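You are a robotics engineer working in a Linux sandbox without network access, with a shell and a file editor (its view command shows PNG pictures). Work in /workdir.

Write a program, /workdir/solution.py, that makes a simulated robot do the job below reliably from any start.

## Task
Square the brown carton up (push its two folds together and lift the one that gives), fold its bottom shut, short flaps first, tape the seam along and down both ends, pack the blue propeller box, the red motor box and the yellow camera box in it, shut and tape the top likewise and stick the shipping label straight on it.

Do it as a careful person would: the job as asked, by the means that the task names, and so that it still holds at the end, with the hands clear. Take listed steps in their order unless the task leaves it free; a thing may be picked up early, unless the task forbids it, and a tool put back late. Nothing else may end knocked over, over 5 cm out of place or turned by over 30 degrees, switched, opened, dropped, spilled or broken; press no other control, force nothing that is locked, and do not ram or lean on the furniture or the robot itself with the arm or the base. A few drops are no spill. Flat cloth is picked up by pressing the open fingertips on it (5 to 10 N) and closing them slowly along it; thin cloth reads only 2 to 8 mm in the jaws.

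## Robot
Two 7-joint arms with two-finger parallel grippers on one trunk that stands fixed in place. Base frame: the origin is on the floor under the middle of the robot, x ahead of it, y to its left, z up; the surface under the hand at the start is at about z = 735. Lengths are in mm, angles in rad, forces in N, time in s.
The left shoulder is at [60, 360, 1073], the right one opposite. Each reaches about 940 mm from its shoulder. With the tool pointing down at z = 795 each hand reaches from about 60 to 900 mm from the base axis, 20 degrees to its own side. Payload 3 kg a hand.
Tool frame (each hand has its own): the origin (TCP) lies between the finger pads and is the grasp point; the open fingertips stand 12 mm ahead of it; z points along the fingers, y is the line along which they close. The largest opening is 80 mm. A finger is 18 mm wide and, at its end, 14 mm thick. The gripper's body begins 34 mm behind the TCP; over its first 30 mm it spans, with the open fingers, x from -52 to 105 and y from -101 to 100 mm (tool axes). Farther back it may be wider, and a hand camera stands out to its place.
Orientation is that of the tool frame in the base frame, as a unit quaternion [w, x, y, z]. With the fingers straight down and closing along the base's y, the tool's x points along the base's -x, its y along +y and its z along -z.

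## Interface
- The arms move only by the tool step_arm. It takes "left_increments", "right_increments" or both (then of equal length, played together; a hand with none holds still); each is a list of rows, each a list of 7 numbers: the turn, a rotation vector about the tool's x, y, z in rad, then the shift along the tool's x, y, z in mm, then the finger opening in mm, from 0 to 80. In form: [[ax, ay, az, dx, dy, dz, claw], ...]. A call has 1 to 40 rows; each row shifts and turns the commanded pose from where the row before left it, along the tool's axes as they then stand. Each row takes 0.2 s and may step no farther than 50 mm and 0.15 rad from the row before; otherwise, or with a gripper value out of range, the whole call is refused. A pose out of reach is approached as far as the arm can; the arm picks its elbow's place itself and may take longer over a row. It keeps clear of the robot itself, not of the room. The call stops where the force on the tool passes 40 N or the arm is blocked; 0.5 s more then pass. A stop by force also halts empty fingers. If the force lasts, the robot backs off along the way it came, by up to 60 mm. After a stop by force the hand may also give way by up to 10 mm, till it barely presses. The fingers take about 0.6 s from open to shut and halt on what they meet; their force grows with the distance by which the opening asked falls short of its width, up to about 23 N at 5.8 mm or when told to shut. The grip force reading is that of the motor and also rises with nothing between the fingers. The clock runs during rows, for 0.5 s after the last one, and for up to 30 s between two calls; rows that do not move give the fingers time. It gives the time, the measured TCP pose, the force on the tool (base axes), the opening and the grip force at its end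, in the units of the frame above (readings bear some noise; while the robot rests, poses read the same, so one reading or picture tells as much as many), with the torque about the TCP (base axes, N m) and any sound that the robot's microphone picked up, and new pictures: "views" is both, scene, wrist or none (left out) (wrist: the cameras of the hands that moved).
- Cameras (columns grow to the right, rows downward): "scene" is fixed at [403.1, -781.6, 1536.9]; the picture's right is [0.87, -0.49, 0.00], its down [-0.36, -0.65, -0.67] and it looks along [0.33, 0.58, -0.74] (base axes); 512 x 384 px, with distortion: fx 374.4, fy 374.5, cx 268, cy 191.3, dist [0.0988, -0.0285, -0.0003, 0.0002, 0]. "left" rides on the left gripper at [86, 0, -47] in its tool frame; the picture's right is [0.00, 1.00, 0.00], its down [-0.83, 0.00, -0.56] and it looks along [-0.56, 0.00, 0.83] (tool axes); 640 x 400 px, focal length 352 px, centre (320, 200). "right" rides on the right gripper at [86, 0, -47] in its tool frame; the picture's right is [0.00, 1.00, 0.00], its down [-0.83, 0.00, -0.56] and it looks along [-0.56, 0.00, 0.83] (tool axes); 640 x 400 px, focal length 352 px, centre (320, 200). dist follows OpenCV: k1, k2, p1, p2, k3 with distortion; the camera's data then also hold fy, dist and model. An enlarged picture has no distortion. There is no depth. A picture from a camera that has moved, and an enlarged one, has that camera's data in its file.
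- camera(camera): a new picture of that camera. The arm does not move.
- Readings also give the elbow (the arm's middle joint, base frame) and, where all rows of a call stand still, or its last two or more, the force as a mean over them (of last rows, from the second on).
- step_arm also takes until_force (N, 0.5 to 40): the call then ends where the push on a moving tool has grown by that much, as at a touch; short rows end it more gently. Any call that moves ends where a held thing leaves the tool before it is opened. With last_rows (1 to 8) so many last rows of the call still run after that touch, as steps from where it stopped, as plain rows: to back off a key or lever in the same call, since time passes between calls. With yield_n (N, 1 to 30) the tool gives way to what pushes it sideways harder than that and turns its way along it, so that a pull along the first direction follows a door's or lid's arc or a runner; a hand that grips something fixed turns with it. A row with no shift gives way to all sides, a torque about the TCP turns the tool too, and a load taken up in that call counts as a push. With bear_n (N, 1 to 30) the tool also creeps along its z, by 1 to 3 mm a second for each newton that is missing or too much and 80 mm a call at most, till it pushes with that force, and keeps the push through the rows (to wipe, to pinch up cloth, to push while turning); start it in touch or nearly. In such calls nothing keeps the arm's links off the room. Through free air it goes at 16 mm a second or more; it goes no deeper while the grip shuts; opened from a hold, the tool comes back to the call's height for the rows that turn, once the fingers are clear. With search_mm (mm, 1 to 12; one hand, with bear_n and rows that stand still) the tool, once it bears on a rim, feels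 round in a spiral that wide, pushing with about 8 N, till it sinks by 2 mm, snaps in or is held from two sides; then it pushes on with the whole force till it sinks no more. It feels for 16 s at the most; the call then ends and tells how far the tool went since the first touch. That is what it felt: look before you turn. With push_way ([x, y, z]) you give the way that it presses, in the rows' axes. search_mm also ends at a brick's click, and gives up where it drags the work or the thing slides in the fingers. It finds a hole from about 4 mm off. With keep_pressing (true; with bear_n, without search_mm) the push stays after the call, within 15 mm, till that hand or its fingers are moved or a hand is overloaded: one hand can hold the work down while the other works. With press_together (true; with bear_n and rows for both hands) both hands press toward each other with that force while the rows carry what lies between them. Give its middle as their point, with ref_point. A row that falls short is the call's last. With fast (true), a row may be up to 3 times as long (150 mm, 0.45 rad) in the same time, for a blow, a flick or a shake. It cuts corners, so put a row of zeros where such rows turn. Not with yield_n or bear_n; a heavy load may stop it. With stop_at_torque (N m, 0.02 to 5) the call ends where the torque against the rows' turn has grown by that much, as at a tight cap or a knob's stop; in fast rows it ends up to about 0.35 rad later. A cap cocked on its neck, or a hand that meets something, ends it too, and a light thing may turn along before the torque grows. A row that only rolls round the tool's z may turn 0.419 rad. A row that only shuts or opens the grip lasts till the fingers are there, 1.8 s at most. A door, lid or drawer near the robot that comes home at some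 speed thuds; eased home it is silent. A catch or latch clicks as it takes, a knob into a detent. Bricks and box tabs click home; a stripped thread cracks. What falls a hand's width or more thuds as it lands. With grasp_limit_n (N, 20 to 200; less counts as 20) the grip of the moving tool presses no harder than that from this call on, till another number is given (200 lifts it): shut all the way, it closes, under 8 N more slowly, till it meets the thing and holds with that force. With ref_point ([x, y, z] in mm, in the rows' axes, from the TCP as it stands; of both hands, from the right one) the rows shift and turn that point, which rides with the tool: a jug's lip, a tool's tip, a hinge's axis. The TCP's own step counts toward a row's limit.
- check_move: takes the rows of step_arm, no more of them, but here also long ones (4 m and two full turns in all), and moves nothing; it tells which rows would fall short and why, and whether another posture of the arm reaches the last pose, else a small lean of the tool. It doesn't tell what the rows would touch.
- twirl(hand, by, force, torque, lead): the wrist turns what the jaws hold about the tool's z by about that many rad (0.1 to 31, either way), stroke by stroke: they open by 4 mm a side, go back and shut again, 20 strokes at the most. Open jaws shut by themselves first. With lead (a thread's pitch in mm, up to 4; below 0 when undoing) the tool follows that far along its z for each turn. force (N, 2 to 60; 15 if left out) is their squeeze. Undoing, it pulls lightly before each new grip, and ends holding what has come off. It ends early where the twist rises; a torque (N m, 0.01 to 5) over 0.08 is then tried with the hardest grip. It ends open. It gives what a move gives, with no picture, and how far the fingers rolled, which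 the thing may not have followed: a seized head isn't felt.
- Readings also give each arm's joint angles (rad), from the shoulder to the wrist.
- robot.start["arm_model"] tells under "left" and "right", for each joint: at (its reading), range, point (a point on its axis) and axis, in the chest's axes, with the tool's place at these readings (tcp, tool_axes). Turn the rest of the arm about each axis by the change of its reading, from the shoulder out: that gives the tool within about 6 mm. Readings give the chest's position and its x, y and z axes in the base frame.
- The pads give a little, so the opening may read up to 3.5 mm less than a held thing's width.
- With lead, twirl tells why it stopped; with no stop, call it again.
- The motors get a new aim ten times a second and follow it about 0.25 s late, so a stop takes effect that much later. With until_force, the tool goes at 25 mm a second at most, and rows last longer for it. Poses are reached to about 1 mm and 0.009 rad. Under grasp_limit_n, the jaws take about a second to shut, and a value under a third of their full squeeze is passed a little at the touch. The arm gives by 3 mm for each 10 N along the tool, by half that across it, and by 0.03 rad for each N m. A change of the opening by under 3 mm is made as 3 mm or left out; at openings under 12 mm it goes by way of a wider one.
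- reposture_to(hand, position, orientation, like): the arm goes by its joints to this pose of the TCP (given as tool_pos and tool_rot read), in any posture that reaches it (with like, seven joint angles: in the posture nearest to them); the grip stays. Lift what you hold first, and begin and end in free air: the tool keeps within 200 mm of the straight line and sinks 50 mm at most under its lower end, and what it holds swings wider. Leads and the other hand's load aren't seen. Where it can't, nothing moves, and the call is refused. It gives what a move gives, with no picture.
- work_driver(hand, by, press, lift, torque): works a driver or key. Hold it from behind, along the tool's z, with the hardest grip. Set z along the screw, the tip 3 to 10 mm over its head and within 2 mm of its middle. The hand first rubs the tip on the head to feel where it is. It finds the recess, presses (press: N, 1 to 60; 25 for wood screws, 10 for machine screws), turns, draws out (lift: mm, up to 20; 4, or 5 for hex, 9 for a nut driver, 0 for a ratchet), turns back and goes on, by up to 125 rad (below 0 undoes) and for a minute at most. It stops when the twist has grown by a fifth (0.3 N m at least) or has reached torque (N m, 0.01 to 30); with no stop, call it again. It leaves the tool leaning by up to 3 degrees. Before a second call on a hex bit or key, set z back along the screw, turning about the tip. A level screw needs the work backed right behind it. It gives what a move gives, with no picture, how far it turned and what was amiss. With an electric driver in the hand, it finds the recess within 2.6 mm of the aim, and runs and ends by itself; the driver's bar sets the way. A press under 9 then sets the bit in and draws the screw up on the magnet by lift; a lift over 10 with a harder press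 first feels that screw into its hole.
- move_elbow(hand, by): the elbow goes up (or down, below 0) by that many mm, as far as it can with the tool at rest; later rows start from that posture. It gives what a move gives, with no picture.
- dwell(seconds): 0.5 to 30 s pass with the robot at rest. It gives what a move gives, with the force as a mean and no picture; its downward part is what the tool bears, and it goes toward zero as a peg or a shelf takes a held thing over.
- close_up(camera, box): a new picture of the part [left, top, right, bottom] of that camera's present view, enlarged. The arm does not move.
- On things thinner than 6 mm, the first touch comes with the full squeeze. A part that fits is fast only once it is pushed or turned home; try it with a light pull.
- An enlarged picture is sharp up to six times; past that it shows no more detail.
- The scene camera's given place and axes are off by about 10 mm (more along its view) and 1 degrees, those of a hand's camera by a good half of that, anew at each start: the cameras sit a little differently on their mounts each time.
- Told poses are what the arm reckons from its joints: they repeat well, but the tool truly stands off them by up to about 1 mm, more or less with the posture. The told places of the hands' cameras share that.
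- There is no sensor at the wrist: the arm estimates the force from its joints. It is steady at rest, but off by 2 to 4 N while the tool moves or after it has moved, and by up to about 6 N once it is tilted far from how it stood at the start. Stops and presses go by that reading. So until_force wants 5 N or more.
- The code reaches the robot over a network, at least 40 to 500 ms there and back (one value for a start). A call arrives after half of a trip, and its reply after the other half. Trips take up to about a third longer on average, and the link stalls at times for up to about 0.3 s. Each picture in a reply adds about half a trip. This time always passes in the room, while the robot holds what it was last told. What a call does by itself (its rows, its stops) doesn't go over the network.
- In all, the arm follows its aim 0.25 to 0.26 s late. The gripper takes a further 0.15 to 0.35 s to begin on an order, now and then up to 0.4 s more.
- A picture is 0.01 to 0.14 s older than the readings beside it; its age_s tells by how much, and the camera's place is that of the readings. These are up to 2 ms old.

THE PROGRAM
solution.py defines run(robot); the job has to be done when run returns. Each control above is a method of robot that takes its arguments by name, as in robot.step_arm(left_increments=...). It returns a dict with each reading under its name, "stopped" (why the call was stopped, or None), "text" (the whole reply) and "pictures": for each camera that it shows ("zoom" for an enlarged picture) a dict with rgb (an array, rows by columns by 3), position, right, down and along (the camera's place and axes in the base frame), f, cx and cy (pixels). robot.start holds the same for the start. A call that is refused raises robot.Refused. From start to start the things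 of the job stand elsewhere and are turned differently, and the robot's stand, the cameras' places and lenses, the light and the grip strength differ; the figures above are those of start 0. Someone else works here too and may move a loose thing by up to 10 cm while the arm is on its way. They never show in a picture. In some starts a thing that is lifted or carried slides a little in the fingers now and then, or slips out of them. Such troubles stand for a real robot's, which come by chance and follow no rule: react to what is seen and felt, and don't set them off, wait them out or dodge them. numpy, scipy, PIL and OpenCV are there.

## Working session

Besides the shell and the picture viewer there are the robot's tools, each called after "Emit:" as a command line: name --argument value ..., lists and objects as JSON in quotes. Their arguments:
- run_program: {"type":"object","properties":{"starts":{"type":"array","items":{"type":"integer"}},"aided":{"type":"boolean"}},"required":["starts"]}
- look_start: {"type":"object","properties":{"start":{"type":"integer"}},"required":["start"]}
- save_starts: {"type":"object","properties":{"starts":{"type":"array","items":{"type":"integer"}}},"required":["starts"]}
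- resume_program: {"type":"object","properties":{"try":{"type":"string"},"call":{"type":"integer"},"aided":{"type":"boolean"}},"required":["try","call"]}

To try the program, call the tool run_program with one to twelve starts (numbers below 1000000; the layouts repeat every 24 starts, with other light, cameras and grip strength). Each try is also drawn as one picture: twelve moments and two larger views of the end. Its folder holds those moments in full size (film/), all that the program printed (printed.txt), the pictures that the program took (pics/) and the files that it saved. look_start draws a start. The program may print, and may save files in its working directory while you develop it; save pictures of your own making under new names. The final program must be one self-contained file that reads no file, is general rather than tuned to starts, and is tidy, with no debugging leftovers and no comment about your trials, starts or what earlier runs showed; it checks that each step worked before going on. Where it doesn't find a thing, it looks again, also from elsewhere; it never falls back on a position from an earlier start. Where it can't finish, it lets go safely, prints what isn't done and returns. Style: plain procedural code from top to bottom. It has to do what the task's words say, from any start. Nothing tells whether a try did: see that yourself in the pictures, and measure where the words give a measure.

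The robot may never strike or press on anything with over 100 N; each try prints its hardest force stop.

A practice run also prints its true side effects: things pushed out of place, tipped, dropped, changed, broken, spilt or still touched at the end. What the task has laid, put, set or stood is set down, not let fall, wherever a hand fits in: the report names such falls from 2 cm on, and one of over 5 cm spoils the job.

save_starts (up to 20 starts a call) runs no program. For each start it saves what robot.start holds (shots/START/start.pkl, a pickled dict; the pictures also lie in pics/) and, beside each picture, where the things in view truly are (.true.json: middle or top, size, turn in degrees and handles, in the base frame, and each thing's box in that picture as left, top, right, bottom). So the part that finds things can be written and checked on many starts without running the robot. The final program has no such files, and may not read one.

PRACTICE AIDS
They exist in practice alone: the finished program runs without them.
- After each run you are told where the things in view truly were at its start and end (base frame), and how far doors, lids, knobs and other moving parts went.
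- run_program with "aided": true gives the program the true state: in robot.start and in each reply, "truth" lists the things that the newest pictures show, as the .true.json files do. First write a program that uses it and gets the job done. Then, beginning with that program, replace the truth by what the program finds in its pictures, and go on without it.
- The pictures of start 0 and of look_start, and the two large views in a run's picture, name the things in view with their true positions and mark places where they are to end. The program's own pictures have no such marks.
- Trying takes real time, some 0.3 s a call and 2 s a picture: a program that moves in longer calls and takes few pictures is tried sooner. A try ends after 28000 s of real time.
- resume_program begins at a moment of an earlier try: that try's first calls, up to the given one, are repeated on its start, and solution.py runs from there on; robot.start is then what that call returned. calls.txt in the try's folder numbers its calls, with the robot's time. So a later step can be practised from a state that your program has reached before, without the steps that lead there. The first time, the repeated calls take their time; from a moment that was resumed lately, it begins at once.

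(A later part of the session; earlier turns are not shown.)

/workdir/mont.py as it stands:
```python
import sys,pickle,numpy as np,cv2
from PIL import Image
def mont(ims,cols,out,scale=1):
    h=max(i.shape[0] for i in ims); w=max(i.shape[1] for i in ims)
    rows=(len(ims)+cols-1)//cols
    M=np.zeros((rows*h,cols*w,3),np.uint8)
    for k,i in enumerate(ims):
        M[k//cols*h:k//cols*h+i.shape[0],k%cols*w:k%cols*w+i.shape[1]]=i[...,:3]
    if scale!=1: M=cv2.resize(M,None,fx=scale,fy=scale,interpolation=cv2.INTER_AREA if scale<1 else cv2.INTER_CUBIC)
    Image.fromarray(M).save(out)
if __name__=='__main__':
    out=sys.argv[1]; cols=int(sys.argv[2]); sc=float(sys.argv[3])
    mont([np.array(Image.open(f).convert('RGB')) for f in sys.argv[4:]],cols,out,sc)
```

```bash
cd /workdir && wc -l src/* && cat src/1core.py && cat build.sh terse.sh last.sh && cat src/dev.py
```

```text
  195 src/1core.py
   93 src/2see.py
  235 src/3find.py
  195 src/4boxes.py
  148 src/5carton.py
  142 src/6seal.py
   93 src/dev.py
 1101 total
"""Erect a carton, pack three boxes in it, tape it shut and label it.

Lengths are in mm and angles in degrees. A pose is (position, rotation matrix), and a waypoint
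is a pose with an optional finger opening. A place on the table is (x, y, yaw).
"""
from types import SimpleNamespace

import cv2
import numpy as np
from scipy.optimize import least_squares
from scipy.spatial.transform import Rotation

X, Y, Z = np.eye(3)
HANDS = ('left', 'right')
SHOULDER = {'left': np.array([60., 360., 1073.]), 'right': np.array([60., -360., 1073.])}
TABLE = 735.
SAFE = 1090.            # a fingertip at this height clears everything on the table

S = SimpleNamespace()   # the robot, its last readings and what is known of the scene


class Trouble(Exception):
    """A step did not work."""


# ---------------------------------------------------------------- geometry

def vec(*values):
    return np.array(values, float)


def unit(v):
    return np.asarray(v, float) / np.linalg.norm(v)


def sin(angle):
    return np.sin(np.radians(angle))


def cos(angle):
    return np.cos(np.radians(angle))


def wrap(angle, period=360):
    return (angle + period / 2) % period - period / 2


def bearing(v):
    return np.degrees(np.arctan2(v[1], v[0]))


def rot(axis, angle):
    return Rotation.from_rotvec(unit(axis) * np.radians(angle)).as_matrix()


def frame(z, x):
    """The tool's orientation with its fingers along z and its camera side toward x."""
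    z = unit(z)
    x = unit(x - z * (x @ z))
    return np.column_stack([x, np.cross(z, x), z])


DOWN = frame(-Z, -X)


def pointing(azimuth, pitch, roll=0):
    """The hand points toward the azimuth and down by the pitch; unrolled, its camera is on top."""
    return rot(Z, azimuth) @ rot(Y, pitch) @ rot(X, roll) @ frame(X, Z)


def axes(place, z=TABLE):
    """The origin, forward axis and left axis of a place."""
    return vec(place[0], place[1], z), rot(Z, place[2]) @ X, rot(Z, place[2]) @ Y


def shifted(waypoint, by):
    return (waypoint[0] + by, *waypoint[1:])


def back_off(waypoint, distance):
    return shifted(waypoint, -waypoint[1][:, 2] * distance)


def touching(point, normal, R):
    """The waypoint at which the shut fingertips just touch a surface at this point."""
    corners = np.array([R @ vec(x, y, 12) for x in (-9, 9) for y in (-14, 14)])
    depth = corners @ normal
    return point - corners[depth < depth.min() + 1].mean(0), R, 0


# ---------------------------------------------------------------- motion

def pose(hand):
    w, x, y, z = S.now[hand + '_tool_rot']
    return vec(*S.now[hand + '_tool_pos']), Rotation.from_quat([x, y, z, w]).as_matrix()


def force(hand):
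    return vec(*S.now[hand + '_contact_force'])


def width(hand):
    return S.now[hand + '_grip_width']


def heard(sound):
    return sound in S.sounds


def move(step=45, turn=8, **options):
    """Take the hands named in the options through their waypoints, side by side."""
    paths = {hand: options.pop(hand) for hand in HANDS if hand in options}
    rows = {hand: [] for hand in paths}
    for i in range(max(map(len, paths.values()))):
        goals = {hand: path[min(i, len(path) - 1)] for hand, path in paths.items()}
        turns = {hand: Rotation.from_matrix(S.aim[hand][1].T @ goals[hand][1]).as_rotvec() for hand in paths}
        count = int(np.ceil(max(max(np.linalg.norm(goals[hand][0] - S.aim[hand][0]) / step,
                                    np.degrees(np.linalg.norm(turns[hand])) / turn, 1) for hand in paths)))
        for hand, goal in goals.items():
            p, R = S.aim[hand]
            if len(goal) > 2:
                S.claw[hand] = goal[2]
            for k in range(count):
                now = R @ Rotation.from_rotvec(turns[hand] * k / count).as_matrix()
                row = [*turns[hand] / count, *now.T @ (goal[0] - p) / count, S.claw[hand]]
                rows[hand].append([float(v) for v in row])
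            S.aim[hand] = goal[:2]
    S.sounds = ''
    for i in range(0, max(map(len, rows.values())), 40):
        S.now = S.robot.step_arm(**{hand + '_increments': r[i:i + 40] for hand, r in rows.items()}, **options)
        S.sounds += ' '.join(line for line in S.now['text'].split('\n') if line.startswith('heard'))
        if S.now['stopped'] or 'short' in S.now['text']:
            for hand in paths:
                S.aim[hand] = pose(hand)
            if 'until_force' in options and S.now['stopped']:
                return True
            raise Trouble('a move ended early: ' + (S.now['stopped'] or 'out of reach'))
    return False


def go(hand, *waypoints, **options):
    return move(**{hand: waypoints}, **options)


def grip(hand, opening, **options):
    """Set the fingers, give them time, and tell how wide they stand."""
    go(hand, *[(*S.aim[hand], opening)] * 3, **options)
    return width(hand)


def lean_and_spin(R):
    """Split an orientation into a lean from straight down and a spin about the vertical."""
    axis = np.cross(-Z, R[:, 2])
    lean = axis / max(np.linalg.norm(axis), 1e-9) * np.arccos(np.clip(-R[2, 2], -1, 1))
    return lean, bearing(Rotation.from_rotvec(-lean).as_matrix() @ R @ DOWN.T @ X)


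def swing(hand, start, goal):
    """Waypoints from one pose to another that turn the wrist the way its last joint allows."""
    side = 1 if hand == 'left' else -1
    ends = []
    for p, R in (start[:2], goal[:2]):
        lean, spin = lean_and_spin(R)
        middle = bearing(p - 207 * R[:, 2] - SHOULDER[hand]) - 45 * side
        ends.append(vec(*p, *lean, middle + wrap(spin - middle)))
    change = ends[1] - ends[0]
    count = int(max(abs(change[6]) / 24, np.linalg.norm(change[3:6]) / .4)) + 1
    steps = [ends[0] + change * k / count for k in range(1, count + 1)]
    return [(s[:3], Rotation.from_rotvec(s[3:6]).as_matrix() @ rot(Z, s[6]) @ DOWN, *goal[2:]) for s in steps]


def route(hand, goal, over):
    """Waypoints up to the height 'over', across and down to the goal."""
    p, R = S.aim[hand]
    up, across = (vec(*p[:2], max(p[2], over)), R), (vec(*goal[0][:2], max(goal[0][2], over)), *goal[1:])
    return [up, *swing(hand, up, across), goal]


def travel(over=SAFE, **goals):
    """Bring hands through free air to their goals."""
    routes = {hand: route(hand, goal, over) for hand, goal in goals.items()}
    longest = max(map(len, routes.values()))
    move(**{hand: r[:-1] + r[-2:-1] * (longest - len(r)) + r[-1:] for hand, r in routes.items()})
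    for hand, goal in goals.items():
        if np.linalg.norm(pose(hand)[0] - goal[0]) > 3:
            S.aim[hand] = pose(hand)
            go(hand, goal)


def begin(robot):
    S.robot, S.now, S.sounds = robot, robot.start, ''
    S.aim = {hand: pose(hand) for hand in HANDS}
    S.claw = {hand: 80 for hand in HANDS}
    S.mount = {hand: np.zeros(6) for hand in HANDS}

#!/bin/bash
# build.sh [devrun.py]: final = src/[1-9]*.py ; dev = final + dev.py + run override on stdin
cd /workdir; cat src/[1-9]*.py > solution.py
if [ "$1" = dev ]; then cat src/dev.py - >> solution.py; fi
python3 -m py_compile solution.py
#!/bin/bash
# joins T lines onto the move lines
R=${1:-$(ls -d runs/*/ | tail -1)}; python3 - $R <<'P'
import sys,re
o=[]
for l in open(sys.argv[1]+'/log.txt'):
    l=l.rstrip()
    if l.startswith('    T') and o: o[-1]+=' |'+l[5:]
    else: o.append(l)
import os
for l in o[-int(os.environ.get('N',70)):]: print(re.sub(' +',' ',l)[:int(os.environ.get('W',190))])
P
python3 mont.py v/a.png ${C:-2} ${Z:-1} $(ls $R/s[0-9]*.png) 2>/dev/null; date
#!/bin/bash
# last.sh cols scale glob
R=$(ls -d runs/*/ | tail -1); echo $R; cut -c1-${W:-190} $R/log.txt | tail -${N:-60}; tail -5 $R/printed.txt | cut -c1-300
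python3 mont.py v/a.png ${1:-3} ${2:-0.8} $(ls $R/${3:-s[0-9]*}.png); date

# ================================================================ DEV ONLY
import pickle, os, time
from PIL import Image
np.set_printoptions(suppress=True,precision=2,linewidth=200)
D=SimpleNamespace(n=0,k=0,T={},pics=[],verbose=True,tag='')
def log(*a):
    with open('log.txt','a') as f: print(*a,file=f)
def I(v): return '('+','.join('%d'%round(float(x)) for x in v)+')'
def truth(r,show=True):
    for t in r.get('truth') or []: D.T[t['name']]=t
    Q={t['name'].replace('brown carton','').strip():t for t in r.get('truth') or []}
    s=' '.join('%s=%.0f'%(''.join(w[0] for w in n.split()[:-1])+n.split()[-1][0].upper(),t['now']) for n,t in sorted(Q.items()) if 'now' in t and abs(t['now'])>1.5 and n not in('back wall','right wall'))
    c=Q.get('')
    if show and Q: log('    T',I([*c['centre'],c['yaw'],c['tilt']]) if c else '',s)
class Spy:
    def __init__(s,r): s.r=r; s.start=r.start; s.Refused=r.Refused
    def __getattr__(s,name):
        f=getattr(s.r,name)
        def call(**kw):
            r=f(**kw); D.n+=1
            if name=='camera':
                r['pictures'][kw['camera']]['opening']=S.now.get(kw['camera']+'_grip_width',0)
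                truth(r,False); D.pics.append((D.n,kw['camera'],r['pictures'][kw['camera']],r.get('truth')))
            elif 'left_tool_pos' in r and D.verbose:
                o='#%d'%D.n
                for h in HANDS:
                    if h+'_increments' in kw or kw.get('hand')==h:
                        p=np.array(r[h+'_tool_pos']); q=np.array(r[h+'_joint angles']); lo,hi=np.array(RANGE).T; m=np.minimum(q-lo,hi-q)
                        o+=' %s%s e%s F%s g%.0f'%(h[0],I(p),I(p-S.aim[h][0]),I(r[h+'_contact_force']),r[h+'_grip_width'])+(' j%d!%.2f'%(m.argmin()+1,m.min()) if m.min()<.15 else '')
                x=[l for l in r['text'].split('\n') if not l.startswith(('left','right','time','chest','stopped')) and l]
                log(o,(r['stopped'] or '')[:90],' '.join(x)[:150])
            return r
        return call
RANGE=[[-2.86234, 2.86234], [-1.72788, 1.72788], [-2.86234, 2.86234], [0.10472, 3.03687], [-2.86234, 2.86234], [-0.57596, 3.12414], [-3.64774, 2.07694]]
def snap(P=None,size=250,cam='scene'):
    D.k+=1; name='s%02d'%D.k; R=S.robot.r
    if P is None: r=R.camera(camera=cam); pic=r['pictures'][cam]
    else:
        if not hasattr(D,'scene'):
            D.scene=R.start.get('pictures',{}).get('scene')
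            if D.scene is None: D.scene=R.camera(camera=cam)['pictures'][cam]; D.n+=1
        pic=D.scene; d=np.array(P)-pic['position']; z=d@pic['along']; u=pic['cx']+pic['f']*(d@pic['right'])/z; v=pic['cy']+pic['f']*(d@pic['down'])/z
        hh=size*pic['f']/z; H,W=pic['rgb'].shape[:2]
        r=R.close_up(camera=cam,box=[int(max(0,u-hh*W/H)),int(max(0,v-hh)),int(min(W,u+hh*W/H)),int(min(H,v+hh))]); pic=r['pictures']['zoom']
    D.n+=1; Image.fromarray(pic['rgb']).save(name+'.png'); log('   snap',name); truth(r); return pic
def tr(): truth(S.robot.r.camera(camera='scene')); D.n+=1
def thing(n):
    t=D.T.get(n); log('    ',n,t and {k:v for k,v in t.items() if k in('centre','yaw','tilt')}); return t
def joints(): log('    q',*[np.round(S.now[h+'_joint angles'],2) for h in HANDS])
def mark(name):
    log('== %s call %d t=%.0f'%(name,D.n,S.now['time_s']))
    pickle.dump(({k:v for k,v in vars(S).items() if k not in('robot','now')},D.n,D.T,getattr(D,'scene',None)),open('mark_%s.pkl'%name,'wb'))
def restore(path):
    st,D.n,D.T,sc=pickle.load(open(path,'rb')); vars(S).update(st)
    if sc is not None: D.scene=sc
def dump(): pickle.dump((D.pics,{k:v for k,v in vars(S).items() if k not in('robot','now')}),open('pics.pkl','wb'))
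def check():
    T=D.T
    def e(p,t,dy=0,per=360): return np.round(vec(p[0]-t['centre'][0],p[1]-t['centre'][1],wrap(p[2]-t['yaw']-dy,per)),1)
    o=['edge',round(S.edge),'end',S.end]
    for c,nm in(('blue','blue propeller box'),('red','red motor box'),('yellow','yellow camera box')):
        if nm in T and c in S.boxes: o+=[c,I(S.boxes[c][0]),e(S.boxes[c][0],T[nm],0,180)]
    if 'shipping label' in T: o+=['label',e(S.label,T['shipping label'],90)]
    if 'red tape gun' in T: o+=['gun',I(S.gun),e(S.gun,T['red tape gun'])]
    log(*o)
def ctruth():
    T=D.T; a,b=T.get('brown carton'),T.get('brown carton back wall')
    log('   carton est',np.round(S.carton,1),'q%.2f'%np.mean(S.q),'true front',a and (a['centre'],a['yaw']),'back',b and b['centre'])
def stages(robot,names,start=None):
    begin(Spy(robot))
    if start: restore(start)
    try:
        for n in names:
            (globals()[n] if isinstance(n,str) else n)()
            if isinstance(n,str):
                if D.verbose: tr()
                ctruth(); mark(n)
                if n in('survey','clear_the_table'): check()
    except Exception as e:
        import traceback; log('FAIL',repr(e),[(f.name,f.lineno) for f in traceback.extract_tb(e.__traceback__)][1:]); joints(); snap()
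    dump()
def tracing(fn):
    """run fn with every multi-waypoint go split up and traced"""
    global go
    old=go
    def g(hand,*ws,**o):
        for w in ws:
            r=old(hand,w,**o); tr()
        return r
    go=g
    try: fn()
    finally: go=old
```

```bash
cd /workdir && cat src/5carton.py && cat src/6seal.py
```

```text
# ---------------------------------------------------------------- squaring the carton

def look_at_flat(guess):
    middle = placed(guess[None], vec(0, -85, TABLE)[None])[0, 0]

    def finder(picture):
        place = find_carton(picture, FLAT, guess, 45, 20, least=.6)
        return find_carton(picture, FLAT, guess, 130, 35) if place is None else place

    S.carton = seek('right', 'the carton', finder, middle, 430)


def drag_carton():
    """Slide the flat carton to the front of the table, where both hands reach it."""
    def pressing(place, height):
        return placed(place[None], vec(0, -105, height)[None])[0, 0], rot(Z, place[2]) @ DOWN, 80

    travel(over=S.clear, left=REST['left'])
    look_at_flat(S.carton)
    for attempt in range(6):
        way = S.lying - S.carton
        if np.linalg.norm(way[:2]) < 14 and abs(way[2]) < 4:
            return
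        way[:2] += unit(way[:2]) * 6
        travel(over=820, right=pressing(S.carton, 775))
        go('right', pressing(S.carton, 754), step=6)
        go('right', pressing(S.carton + way * vec(.35, .5, .15), 754), pressing(S.carton + way, 754), step=12, turn=3)
        go('right', pressing(S.carton + way, 790), step=18)
        look_at_flat(S.lying)
    raise Trouble('the flat carton could not be brought into reach')


def square_up():
    """Push the two folds together and swing the one that gives up; the right hand keeps the carton square."""
    fold, _, left = axes(S.carton)
    fold, Rc = fold + left * 120, rot(Z, S.carton[2])

    def stop(angle, squeeze):
        return fold + left * (max(9, 52 - 60 * cos(angle) / sin(angle)) - squeeze) + Z * 15, Rc @ frame(-Z, Y), 50

    def catch(angle, squeeze):
        R = Rc @ rot(X, 6) @ DOWN
        corner = fold + left * (squeeze - 240 - 170 * cos(angle)) + Z * (170 * sin(angle) + 7.7 * cos(angle) + 2)
        return corner - Z * 80 * sin(6) - R @ vec(0, -40, 12), R, 80

    travel(over=S.clear, left=shifted(stop(2, -12), Z * 20), right=shifted(catch(2, -12), Z * 20))
    move(left=[stop(2, -12)], right=[catch(2, -12)], step=5)
    stages = [(2, 15), (4, 15), (6, 14), (9, 10), (14, 6)] + [(angle, 5) for angle in (20, 30, 45, 53, 60, 70, 80, 90)]
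    for part in (stages[:1], stages[1:3], stages[3:6], stages[6:]):
        move(left=[stop(*stage) for stage in part], right=[catch(*stage) for stage in part], step=6)
    go('left', shifted(S.aim['left'], left * 25), shifted(S.aim['left'], left * 60 + Z * 150))
    S.carton = vec(*(fold - left * 125)[:2], S.carton[2])

    def stepping(foot, side, tilt, opening):
        R = Rc @ rot(X, tilt) @ DOWN
        return foot - R @ vec(0, side * (opening / 2 + 7), 12), R, opening

    # One fingertip stays pressed on the roof while the other steps toward its middle.
    foot = S.aim['right'][0] + S.aim['right'][1] @ vec(0, 47, 12) - Z * 2
    openings = range(80, 15, -8)
    go('right', stepping(foot, 1, -7, 80), *[stepping(foot, 1, -7, o) for o in [*openings, 16, 16]], turn=3)
    foot = foot - left * 30
    go('right', stepping(foot, -1, 7, 16), *[stepping(foot, -1, 7, o) for o in [*openings[::-1], 80, 80]],
       stepping(foot - Z * 6, -1, 0, 80), turn=3)


def reposture(hand, goal, like):
    x, y, z, w = Rotation.from_matrix(goal[1]).as_quat()
    S.now = S.robot.reposture_to(hand=hand, position=[float(v) for v in goal[0]],
                                 orientation=[float(v) for v in (w, x, y, z)], like=like)
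    S.aim[hand] = pose(hand)
    if S.now['stopped']:
        raise Trouble('a change of posture ended early: ' + S.now['stopped'])


def true_up():
    """Look into the lying carton and slide its roof until the walls stand plumb."""
    middle, ahead, _ = axes(S.carton, 820)

    def finder(picture):
        roof = find_carton(picture, ROOF, S.carton, 35, 10)
        return None if roof is None else (roof, find_rack(picture, roof))

    travel(over=S.clear, left=viewpoint(middle - ahead * 110 + Y * 190, 330, -20, 15))
    for attempt in range(3):
        roof, rack = seek('left', 'the squared carton', finder, middle - ahead * 90, 330, (-20, -35), 15, attempt > 0)
        left = axes(roof)[2]
        S.carton = roof - left * rack
        if abs(rack + 7) < 2:
            return
        go('right', shifted(S.aim['right'], -left * (rack + 7)), step=4)
    if abs(rack + 7) > 4:
        raise Trouble('the carton would not stand square')


def crease_bottom_short_flaps():
    """Fold the short flaps into the lying carton, so far that they spring back to a right angle."""
    middle, ahead, left = axes(S.carton, 790)

    def pushing(side, angle):
        """The hand slants round the far flap's tip at first, and toward the end wall at last."""
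        slant = np.interp(angle, (-15, 60, 90, 165), (-15 * (side < 0), 0, 0, 30 * side))
        arm, normal = np.interp(angle, (0, 60), (70, 56)), left * side * cos(angle) - ahead * sin(angle)
        point = middle - ahead * (47 + arm * cos(angle)) + left * side * (118 - arm * sin(angle))
        return touching(point + 2 * normal, normal, pointing(S.carton[2] + slant, 0))

    def outside(y):
        return middle - ahead * 160 + left * y, pointing(S.carton[2], 0)

    near = vec(max(S.edge - 100, 390), S.carton[1] + 250, 940)
    travel(over=960, left=(near, rot(Z, -45) @ DOWN, 0))
    reposture('left', (near, outside(0)[1]), [.9, .8, 0, 2.1, -2.3, 1.4, -.2])
    go('left', outside(170))
    for side in (1, -1):
        start = pushing(side, -17)
        go('left', back_off(start, 34), start, step=25)
        if go('left', *[pushing(side, angle) for angle in np.arange(0, 169, 12)], step=8, turn=4, until_force=24):
            raise Trouble('a short flap jammed')
        go('left', pushing(side, 140), pushing(side, 100), outside(side * 40), step=15)
        go('right', shifted(S.aim['right'], left * 11 if side > 0 else Z * 40 - left * 10), step=8)


def stand_bottom_up():
    """Pinch the upper long flap and swing the carton on end."""
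    S.clear = 1000
    S.carton = seek('right', 'the squared carton', lambda p: find_carton(p, ROOF, S.carton), vec(*S.carton[:2], 910), 330,
                    spins=(90, 60, 0))
    rest('right')
    middle, ahead, _ = axes(S.carton, 821.5)
    pinch, R = middle - ahead * 109 + Z * 87, pointing(S.carton[2], 0, -90)

    def carrying(share, lift):
        tip = 90 * min(share, 1)
        spin = (S.standing[2] + 90 - S.carton[2]) * share / 2
        Q = rot(Z, spin + S.carton[2]) @ rot(Y, tip) @ rot(Z, -S.carton[2])
        spot = S.carton[:2] + (S.standing[:2] - S.carton[:2]) * share / 2
        return vec(*spot, TABLE + 137 * sin(tip) + 87 * cos(tip) + lift) + Q @ (pinch - middle), Q @ R

    go('left', (pinch - ahead * 75, R, 50))
    go('left', (pinch, R), step=15)
    if not 1 < grip('left', 0) < 7:
        raise Trouble('the long flap was missed')
    go('left', *[carrying(share, 20) for share in np.linspace(0, 2, 13)], step=25)
    go('left', carrying(2, 0), step=5)
    grip('left', 30)
    go('left', shifted(S.aim['left'], Z * 60))
    S.carton, S.clear = S.standing.copy(), SAFE

# ---------------------------------------------------------------- shutting and taping

SIDES = {'left': 1, 'right': -1}


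def on_long_flap(hand, top, angle, arm, pitch, face=1):
    """Shut fingertips on the outer (or, with face -1, inner) face of the long flap on the hand's side."""
    middle, _, left = axes(S.carton, top - 2)
    out = left * SIDES[hand]
    normal = face * (out * cos(angle) + Z * sin(angle))
    point = middle + out * 86.5 + arm * (Z * cos(angle) - out * sin(angle)) + 2 * normal
    return touching(point, normal, pointing(S.carton[2] - 90 * SIDES[hand], pitch))


def fold_long_flaps(top, start):
    """Crease both long flaps from the sides, then hold them shut with the left hand's open fingers."""
    def arcs(*angles):
        return {hand: [on_long_flap(hand, top, angle, 55, 32) for angle in angles] for hand in HANDS}

    outside = {hand: back_off(path[0], 45) for hand, path in arcs(start - 12).items()}
    travel(over=top + 130, **outside)
    move(**arcs(start - 12), step=15)
    if move(**arcs(*np.linspace(start, 85, 9)), step=10, until_force=22):
        raise Trouble('the long flaps jammed')
    move(**{hand: path + [back_off(path[-1], 70)] for hand, path in arcs(65, 40).items()}, step=15)
    middle, ahead, left = axes(S.carton, top)
    above, R = middle - ahead * 85, rot(Z, S.carton[2]) @ DOWN
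    travel(over=top + 110, left=(above + Z * 95, R, 70), right=viewpoint(middle - Z * 20, 400, S.carton[2] + 90, 15))
    go('left', *[(above + Z * (12 + 72 * cos(angle)), R, np.clip(173 - 144 * sin(angle), 30, 70))
                 for angle in (40, 50, 60, 75, 90, 97)], step=6)
    edges, guess = shut_edges(top), S.carton
    S.carton = seek('right', 'the shut carton', lambda p: find_carton(p, edges, guess, 30, 10), middle - Z * 20, 400,
                    (guess[2] + 90, guess[2] + 110), 15, here=True)


def on_gun(middle, u, w, opening=0):
    """The right hand's grip on the tape gun whose nose points along u and whose roll stands out along w."""
    return middle - u * 40 - w * 17, rot(w, -S.lean) @ frame(-np.cross(u, w), -u), opening


def rolling(point, ahead, tilt):
    """The grip that puts the gun's roller at a point, nose down and its handle tilted back from 'ahead'."""
    u, w = ahead * sin(tilt) - Z * cos(tilt), ahead * cos(tilt) + Z * sin(tilt)
    return on_gun(point - u * 141.5 + w * 50.5, u, w)


def at_gun_rest(opening=0):
    S.lean = 0
    while reach('right', *on_gun(*axes(S.gun, 764))[:2]) > 745 and S.lean < 30:
        S.lean += 5
    return on_gun(*axes(S.gun, 764), opening)


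def look_for_gun(here=False):
    S.gun = seek('right', 'the tape gun', find_gun, vec(*S.gun[:2], 780) - X * 40, 330, lean=12, here=here)


def take_gun():
    look_for_gun()
    for attempt in range(4):
        before = S.gun
        travel(over=900, right=shifted(at_gun_rest(60), Z * 150))
        look_for_gun(here=True)
        if np.linalg.norm(S.gun[:2] - before[:2]) > 15:
            continue
        grasp = at_gun_rest(60)
        travel(over=900, right=shifted(grasp, Z * 45))
        if not go('right', grasp, step=12, until_force=12) and 18 < grip('right', 0) < 26:
            go('right', shifted(at_gun_rest(), Z * 40), step=12)
            return
        grip('right', 60)
        go('right', shifted(S.aim['right'], Z * 100))
    raise Trouble('the tape gun could not be picked up')


def put_gun_back():
    place = at_gun_rest()
    go('right', shifted(place, Z * 170), shifted(place, Z * 20))
    go('right', shifted(place, Z), step=6)
    grip('right', 60)
    go('right', shifted(S.aim['right'], Z * 130))


def tape_seam(top):
    """Roll tape up the far end, along the seam and down the near end, and cut it."""
    middle, ahead, left = axes(S.carton, top)

    def roller(x, z, tilt, y=0):
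        return rolling(middle + ahead * x + left * y + Z * z, ahead, tilt)

    end = 123.3
    go('right', shifted(S.aim['right'], Z * 130), roller(60, 60, 30, -230), roller(end + 36, 30, 0, -110),
       roller(end + 32, -55, -10))
    go('right', roller(end + 14, -55, -10), step=10)
    go('right', roller(end + 1, -55, -10), roller(end + 1, -55, -10), step=4)
    go('right', roller(end + 2, -20, -10), roller(end + 4, 0, -10),
       *[roller(end + 6 * cos(a), 6 * sin(a), a / 6 - 10) for a in (30, 60, 90)], step=6)
    go('right', roller(end - 20, 6, 10), roller(end - 80, 6, 10), step=8)
    holder = touching(middle + ahead * 10 + left * 50, Z, pointing(S.carton[2] - 80, 50))
    go('left', shifted(S.aim['left'], Z * 30), step=12)
    go('left', shifted(S.aim['left'], Z * 40 + left * 230))
    go('right', roller(-13, 6, 25), roller(-63, 6, 40), roller(20 - end, 6, 50), roller(10 - end, 6, 55), step=8)
    travel(over=top + 70, left=shifted(holder, Z * 15))
    go('left', shifted(holder, -Z * 13), step=5)
    go('right', roller(-end - 10, 6, 60), roller(-end - 14, 0, 60), roller(-end - 14, -10, 60), step=5)
    go('right', roller(-end - 1, -10, 60), roller(-end - 1, -10, 60), step=4)
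    go('right', roller(-end - 1, -60, 60), step=6)
    for tilt in (48, 42, 39, 36, 33):
        go('right', roller(-end - 4, -60, tilt), step=8, turn=3)
        if heard('snap'):
            break
    move(right=[roller(-end - 30, -58, 44), roller(-end - 35, 40, 35), roller(-60, 60, 30, -250)],
         left=[shifted(holder, -Z * 13), shifted(holder, Z * 30), back_off(holder, 120)], step=25)


def choose_work_place():
    """Where the carton will stand: on the table, clear of its neighbours and within reach of both hands."""
    at_gun_rest()
    points = np.vstack([grid(np.linspace(-125, 125, 11), vec(-90, 90), TABLE).reshape(-1, 3),
                        grid(vec(125, 160), np.linspace(-35, 35, 3), TABLE).reshape(-1, 3)])

    def margin(place):
        middle, ahead, left = axes(place, TOP)
        p, R, _ = rolling(middle - ahead * 137, ahead, 60)
        margins = vec(place[0] - S.edge - 100, S.edge + 185 - place[0], place[1] - S.gun[1] - 315,
                      gap(placed(place[None], points)[0], [feeder()]) - 12,
                      np.linalg.norm(p - 207 * R[:, 2] - SHOULDER['right']) - 275,
                      800 - reach('right', *rolling(middle + ahead * 150, ahead, -10)[:2]),
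                      775 - reach('left', middle + left * 50, DOWN))
        return np.exp(-margins / 8).sum() + abs(place[2] + 12) / 100 + abs(place[1] + 130) / 300

    places = np.stack(np.meshgrid(np.arange(580, 700, 6.), np.arange(-190, -80, 10.), np.arange(-24, 5, 4.)), -1)
    S.standing = min(places.reshape(-1, 3), key=margin)


def shut_bottom():
    fold_long_flaps(BOTTOM, 0)


def tape_bottom():
    tape_seam(BOTTOM)
```

```bash
cd /workdir && cat src/2see.py src/3find.py
```

```text
# ---------------------------------------------------------------- pictures

def photograph(hand):
    picture = S.robot.camera(camera=hand)['pictures'][hand]
    return dict(picture, hand=hand, opening=width(hand))


def camera(picture, mount=None):
    """The place and axes of the camera, corrected for how it sits on its mount."""
    mount = S.mount[picture['hand']] if mount is None else mount
    R = np.column_stack([picture['right'], picture['down'], picture['along']])
    return picture['position'] + R @ mount[:3], R @ Rotation.from_rotvec(np.radians(mount[3:])).as_matrix()


def project(picture, points):
    """Pixel columns and rows of points in the base frame."""
    p, R = camera(picture)
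    q = (points - p) @ R
    return q[..., :2] / np.maximum(q[..., 2:], 1e-3) * picture['f'] + vec(picture['cx'] - .5, picture['cy'] - .5)


def on_plane(picture, pixels, z, mount=None):
    """The points at height z that these pixels show."""
    p, R = camera(picture, mount)
    flat = (pixels - vec(picture['cx'] - .5, picture['cy'] - .5)) / picture['f']
    rays = np.concatenate([flat, np.ones_like(flat[..., :1])], -1) @ R.T
    return p + rays * ((z - p[2]) / rays[..., 2:])


def sample(image, pixels):
    """Values of an image between its pixels."""
    flat = pixels.reshape(-1, 2).astype(np.float32)
    padded = np.concatenate([flat, np.zeros((-len(flat) % 1000, 2), np.float32)]).reshape(-1, 1000, 2)
    values = cv2.remap(image, padded, None, cv2.INTER_LINEAR, borderMode=cv2.BORDER_REPLICATE)
    return values.reshape(-1, *image.shape[2:])[:len(flat)].reshape(*pixels.shape[:-1], *image.shape[2:])


def in_view(picture, pixels):
    """Which pixels lie in the picture and are not covered by the camera's own fingers."""
    u, v = pixels[..., 0], pixels[..., 1]
    rows, columns = picture['rgb'].shape[:2]
    aside = np.abs(u - picture['cx']) - 3.6 * picture['opening'] / 2
    finger = (v > 280) & (aside > -25) & (aside < 90 + (v - 280))
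    return (u > 2) & (v > 2) & (u < columns - 3) & (v < rows - 3) & ~finger


def grid(xs, ys, z):
    return np.stack(np.broadcast_arrays(xs[:, None], ys[None, :], z), -1)


def calibrate(pictures):
    """Find how the cameras sit on their mounts: every view must put the table's grain in the same place."""
    size, half, search = 1.25, 14, 14
    floor = grid(np.arange(400, 1000, size), np.arange(-850, 550, size), TABLE)
    maps = []
    for picture in pictures:
        pixels = project(picture, floor)
        grey = np.log(sample(cv2.GaussianBlur(picture['rgb'].astype(np.float32).mean(2), (0, 0), .7), pixels) + 20)
        seen = cv2.erode(in_view(picture, pixels).astype(np.uint8), np.ones((2 * half + 1,) * 2), borderValue=0)
        maps.append((cv2.GaussianBlur(grey, (0, 0), .8) - cv2.GaussianBlur(grey, (0, 0), 4), seen))
    pairs = []
    for i, j in zip(*np.triu_indices(len(pictures), 1)):
        (a, seen_a), (b, seen_b) = maps[i], maps[j]
        shared = seen_a & cv2.erode(seen_b, np.ones((2 * search + 1,) * 2), borderValue=0)
        corners = cv2.goodFeaturesToTrack(np.clip(a, -.03, .03), 250, .002, 12, mask=shared, blockSize=15)
        found = []
        for c, r in [] if corners is None else corners[:, 0].astype(int):
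            reach = half + search
            match = cv2.matchTemplate(b[r - reach:r + reach + 1, c - reach:c + reach + 1],
                                      a[r - half:r + half + 1, c - half:c + half + 1], cv2.TM_CCOEFF_NORMED)
            m, n = np.unravel_index(match.argmax(), match.shape)
            if match.max() > .65 and 0 < min(m, n) and max(m, n) < 2 * search:
                peak = [(v[0] - v[2]) / (2 * (v[0] - 2 * v[1] + v[2]) - 1e-9)
                        for v in (match[m - 1:m + 2, n], match[m, n - 1:n + 2])]
                found.append([floor[r, c], floor[r, c] + size * vec(m - search + peak[0], n - search + peak[1], 0)])
        if found:
            found = np.array(found)
            pairs.append([(pictures[k], project(pictures[k], found[:, end])) for end, k in enumerate((i, j))])

    def misfit(mounts):
        mount = dict(zip(HANDS, mounts.reshape(2, 6)))
        gaps = [np.subtract(*[on_plane(p, pixels, TABLE, mount[p['hand']])[:, :2] for p, pixels in pair])
                for pair in pairs]
        return np.linalg.norm(np.concatenate(gaps), axis=1), np.concatenate(gaps)

    mounts = np.zeros(12)
    for scale in (8, 5, 3, 2, 1.5, 1, 1, .7, .7):
        weights = 1 / (1 + (misfit(mounts)[0][:, None] / scale) ** 2)
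        mounts = least_squares(lambda m: np.append(misfit(m)[1] * weights, m * np.tile([.2] * 3 + [2] * 3, 2)),
                               mounts, max_nfev=3).x
    S.mount = dict(zip(HANDS, mounts.reshape(2, 6)))
    return misfit(mounts)[0]

# ---------------------------------------------------------------- finding things

def shades(picture):
    return np.log(picture['rgb'].astype(np.float32) + 20)


def colour_mask(picture, colour):
    red, green, blue = cv2.split(cv2.GaussianBlur(shades(picture), (0, 0), 1))
    mask = {'blue': (blue - red > .2) & (blue - green > .08),
            'red': (red - green > .4) & (red - green > 2.2 * (green - blue)),
            'yellow': (green - blue > .5) & (green - blue > 2.6 * (red - green)),
            'tape': (red - blue > .8) & (red - green > .25) & (green - blue > red - green),
            'white': (red - blue < .16) & (blue > np.percentile(red, 90) - .3)}[colour]
    return mask.astype(np.uint8)


def blobs(picture, mask, z):
    """Outlines of a mask's patches, largest first, with their middles and areas at height z."""
    mask = cv2.morphologyEx(mask, cv2.MORPH_CLOSE, np.ones((5, 5)))
    found = []
    for contour in cv2.findContours(mask, cv2.RETR_EXTERNAL, cv2.CHAIN_APPROX_SIMPLE)[0]:
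        hull = cv2.convexHull(contour)[:, 0]
        if cv2.contourArea(contour) > 60:
            points = on_plane(picture, hull.astype(float), z)[:, :2].astype(np.float32)
            found.append((hull, vec(*cv2.minAreaRect(points)[0]), cv2.contourArea(points)))
    return sorted(found, key=lambda blob: -blob[2])


def filled(picture, hulls):
    image = np.zeros(picture['rgb'].shape[:2], np.float32)
    for hull in hulls:
        cv2.fillConvexPoly(image, hull, 1)
    return image


def loop(points):
    return [(vec(*a), vec(*b)) for a, b in zip(points, [*points[1:], points[0]])]


def rectangle(x0, x1, y0, y1, z):
    return loop([(x0, y0, z), (x1, y0, z), (x1, y1, z), (x0, y1, z)])


def cuboid(x0, x1, y0, y1, z0, z1):
    """The edges of a block; each names the outward normals of the faces that it bounds."""
    edges = rectangle(x0, x1, y0, y1, z1)
    normals = [-Y, X, Y, -X]
    for k, (a, b) in enumerate(rectangle(x0, x1, y0, y1, z0)):
        edges += [(a, b, normals[k]), (a, a + Z * (z1 - z0), normals[k], normals[k - 1])]
    return edges


def placed(places, points):
    """Points of a model at each of the places."""
    c, s = cos(places[:, 2:]), sin(places[:, 2:])
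    x, y, z = points.T
    return np.stack(np.broadcast_arrays(places[:, :1] + c * x - s * y, places[:, 1:2] + s * x + c * y, z), -1)


def fit(picture, image, edges, guess, span, turn, contrast=.2):
    """The place near the guess where a model's edges best match an image's, and the share that match."""
    starts = np.array([edge[0] for edge in edges])
    ends = np.array([edge[1] for edge in edges])
    lengths = np.linalg.norm(ends - starts, axis=1)
    counts = np.ceil(lengths * 110 / lengths.sum()).astype(int)
    which = np.repeat(np.arange(len(edges)), counts)
    along = np.concatenate([(np.arange(n) + .5) / n for n in counts])[:, None]
    points = starts[which] * (1 - along) + ends[which] * along
    ahead = points + (ends - starts)[which] / lengths[which, None]
    faces = np.array([[*edge[2:], Z, Z][:2] if len(edge) != 3 else [edge[2]] * 2 for edge in edges])[which]
    eye = camera(picture)[0]
    pixel = np.linalg.norm(placed(vec(*guess)[None], points)[0].mean(0) - eye) / picture['f']
    radius = np.linalg.norm(points[:, :2], axis=1).max()

    def rate(places, slopes):
        world = placed(places, points)
        pixels = project(picture, world)
        run = project(picture, placed(places, ahead)) - pixels
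        run /= np.linalg.norm(run, axis=-1, keepdims=True) + 1e-9
        gx, gy = (sample(slope, pixels).reshape(*pixels.shape[:2], -1) for slope in slopes)
        across = np.sqrt(np.mean((gy * run[..., :1] - gx * run[..., 1:]) ** 2, -1))
        lengthwise = np.sqrt(np.mean((gx * run[..., :1] + gy * run[..., 1:]) ** 2, -1))
        normals = [placed(places * Z, faces[:, k]) for k in (0, 1)]
        facing = np.maximum(*[((eye - world) * n).sum(-1) for n in normals]) > 0
        seen = facing & in_view(picture, pixels)
        match = (across / (across + contrast) - .6 * lengthwise / (lengthwise + contrast)) * seen
        return match.sum(1) / facing.sum(1), (match > .25).sum(1) / facing.sum(1)

    def lattice(reach, step):
        return np.arange(-np.ceil(reach / step), np.ceil(reach / step) + 1) * step

    step = max(span / 14, 2 * pixel)
    offsets = np.meshgrid(lattice(span, step), lattice(span, step), lattice(turn, np.degrees(1.5 * step / radius)))
    best = (guess + np.stack(offsets, -1).reshape(-1, 3))[:, None]
    around = np.stack(np.meshgrid(*[[0, -1, 1]] * 3), -1).reshape(-1, 3) * vec(1, 1, np.degrees(1 / radius))
    while step > pixel / 8:
        blur = max(.6 * step / pixel, 1)
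        smooth = cv2.GaussianBlur(image, (0, 0), blur)
        slopes = [cv2.Sobel(smooth, -1, *order) * blur * .31 for order in ((1, 0), (0, 1))]
        if best.shape[1] == 1:
            scores = np.concatenate([rate(part, slopes)[0] for part in np.array_split(best[:, 0], len(best) // 2000 + 1)])
            best = best[np.argsort(-scores)[:40], 0]
        step /= 2
        for _ in range(2):
            tries = best[:, None] + around * step
            scores = rate(tries.reshape(-1, 3), slopes)[0].reshape(len(best), -1)
            best = tries[np.arange(len(best)), scores.argmax(1)]
        best = best[np.argsort(-scores.max(1))[:max(len(best) // 2, 3)]]
    return best[0], rate(best[:1], slopes)[1][0]


def table_rim(picture, points):
    """How far the light falls across each of the rows of points, in the median."""
    pixels = project(picture, points)
    light = np.where(in_view(picture, pixels), sample(shades(picture)[..., 0], pixels), np.nan)
    return np.median(np.nan_to_num(light[:-8] - light[8:]), axis=1)


def find_table(from_above, from_front):
    """The x of the table's front edge and the y of its left end."""
    xs, ys = np.arange(from_above['position'][0], 350, -1.), np.arange(200, 600.)
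    edge = xs[4 + table_rim(from_above, grid(xs, np.arange(-50, 280, 5.), TABLE)).argmax()]
    fall = table_rim(from_front, grid(np.arange(edge + 20, edge + 230, 5.), ys, TABLE).swapaxes(0, 1))
    return edge, ys[4 + np.argmax(fall > .7 * fall.max())]


BOXES = {'blue': (140, 40, 30), 'red': (85, 45, 35), 'yellow': (60, 45, 35)}


def find_box(picture, colour):
    """The place of a box on the table and its length, width and height as it lies."""
    a, b, c = BOXES[colour]
    for hull, middle, area in blobs(picture, colour_mask(picture, colour), TABLE + c / 2):
        if middle[0] > S.edge - 20 and -330 < middle[1] < S.end + 10 and .6 * b * c < area < 4 * a * b:
            patch, results = filled(picture, [hull]), []
            for size in ((a, b, c), (a, c, b), (b, c, a)):
                edges = cuboid(-size[0] / 2, size[0] / 2, -size[1] / 2, size[1] / 2, TABLE, TABLE + size[2])
                place, share = fit(picture, np.dstack([shades(picture), patch]), edges, vec(*middle, 0), 14, 90)
                corners = project(picture, placed(place[None], np.array([edge[0] for edge in edges]))[0])
                model = filled(picture, [cv2.convexHull(corners.round().astype(np.int32))])
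                results.append(((model * patch).sum() / np.maximum(model, patch).sum(), place, size))
                if results[0][0] > .88:
                    break
            overlap, place, size = max(results, key=lambda result: result[0] + .06 * (result[2][2] == c))
            S.q = [round(float(r[0]), 2) for r in results]
            if overlap > .75:
                return place, size


HANDLE = cuboid(-152.5, -26, -27, -8, 749.5, 778.5)
HUB = loop([(34 + 36 * cos(a), 10.5 + 36 * sin(a), 790) for a in range(0, 360, 20)])


def find_gun(picture):
    """The place of the tape gun, from its red handle and hub."""
    parts = [blob for blob in blobs(picture, colour_mask(picture, 'red'), 780) if blob[1][1] < -300 and blob[2] > 1200][:2]
    if len(parts) == 2:
        lengths = [max(cv2.minAreaRect(on_plane(picture, p[0] * 1., 780)[:, :2].astype(np.float32))[1]) for p in parts]
        hub, handle = (parts[k][1] for k in np.argsort(lengths))
        yaw = bearing(hub - handle) - 12
        guess = vec(*hub - rot(Z, yaw)[:2, :2] @ vec(34, 10.5), yaw)
        place, share = fit(picture, filled(picture, [part[0] for part in parts]), HANDLE + HUB, guess, 20, 12)
        S.q = share
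        if share > .45:
            return place


LABEL = rectangle(-57, 57, -38, 38, 810)


def find_label(picture):
    """The place of the label on its feeder; its forward axis points from the free end to the feeder."""
    for hull, middle, area in blobs(picture, colour_mask(picture, 'white'), 810):
        if S.edge + 80 < middle[0] < S.edge + 520 and -250 < middle[1] < S.end and 4000 < area < 13000:
            place, share = fit(picture, shades(picture), LABEL, vec(*middle, 0), 25, 60, contrast=.4)
            S.q = share
            if share > .6:
                return place


# The flat carton, about the middle of its lower long wall: bottom flaps toward -x, left fold at +y.
FLAT = (loop([(-133, 117, 742.5), (133, 117, 742.5), (133, -48, 748.5), (137, -48, 749), (137, -287, 749),
              (-137, -287, 749), (-137, -48, 749), (-133, -48, 748.5)])
        + [(vec(s * 51, -48, 747), vec(s * 133, -48, 747)) for s in (-1, 1)])
# The squared carton on its side, in the same axes.
ROOF = rectangle(-136, 136, -120, 120, 911)
# The carton on end, about its middle, its seam along x: bottom up with the long flaps open or shut.
STANDING = ([edge for s in (-1, 1) for edge in loop([(-118, s * 86.5, 1008), (118, s * 86.5, 1008),
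                                                     (118, s * 86.5, 922), (-118, s * 86.5, 922)])[::2]]
            + [(vec(s * 122, -85, 920), vec(s * 122, 85, 920)) for s in (-1, 1)])
BOTTOM, TOP = 924, 840      # the height of the shut face when the bottom is up and when the top is up


def shut_edges(top):
    walls = cuboid(-123, 123, -88, 88, TABLE, top - 4)[4:]
    return rectangle(-120, 120, -87.5, 87.5, top) + walls + [(vec(-118, 0, top), vec(118, 0, top))]


def find_carton(picture, edges, guess, span=40, turn=12, least=.45):
    place, share = fit(picture, shades(picture), edges, guess, span, turn)
    S.q = share
    if share > least:
        return place


def find_rack(picture, roof):
    """How many mm the lying carton's roof stands to the left of its floor, from the slant of its mouth."""
    middle, ahead, left = axes(roof, 910)
    light, racks = shades(picture).mean(2), np.arange(-40, 40, .5)
    down, across = np.linspace(.08, .92, 60)[:, None, None], np.arange(113, 131, .5)[:, None]

    def sharpness(rack, side):
        points = middle - ahead * 133 + left * side * across - (Z * 173 + left * rack) * down
        return np.sum(np.diff(sample(light, project(picture, points)).mean(0)) ** 2)

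    return racks[np.argmax([sharpness(rack, -1) * sharpness(rack, 1) for rack in racks])]


def viewpoint(target, distance, spin=0, lean=0):
    """The pose from which a hand's camera sees the target a little above the middle of its picture."""
    R = rot(Z, spin) @ rot(Y, -lean) @ DOWN
    return target - R @ (vec(86, 0, -47) + distance * vec(-.49, 0, .87)), R, 80


def seek(hand, what, finder, target, distance, spins=(0, -35, 35), lean=0, here=False):
    """Look for a thing, from other sides and from higher up if need be."""
    views = [viewpoint(target, distance * far, spin, lean) for far in (1, 1.3) for spin in spins]
    for view in [None] * here + views:
        if view is not None:
            travel(over=min(SAFE, max(view[0][2], S.clear)), **{hand: view})
        found = finder(photograph(hand))
        if found is not None:
            return found
    raise Trouble(what + ' was not found')
```

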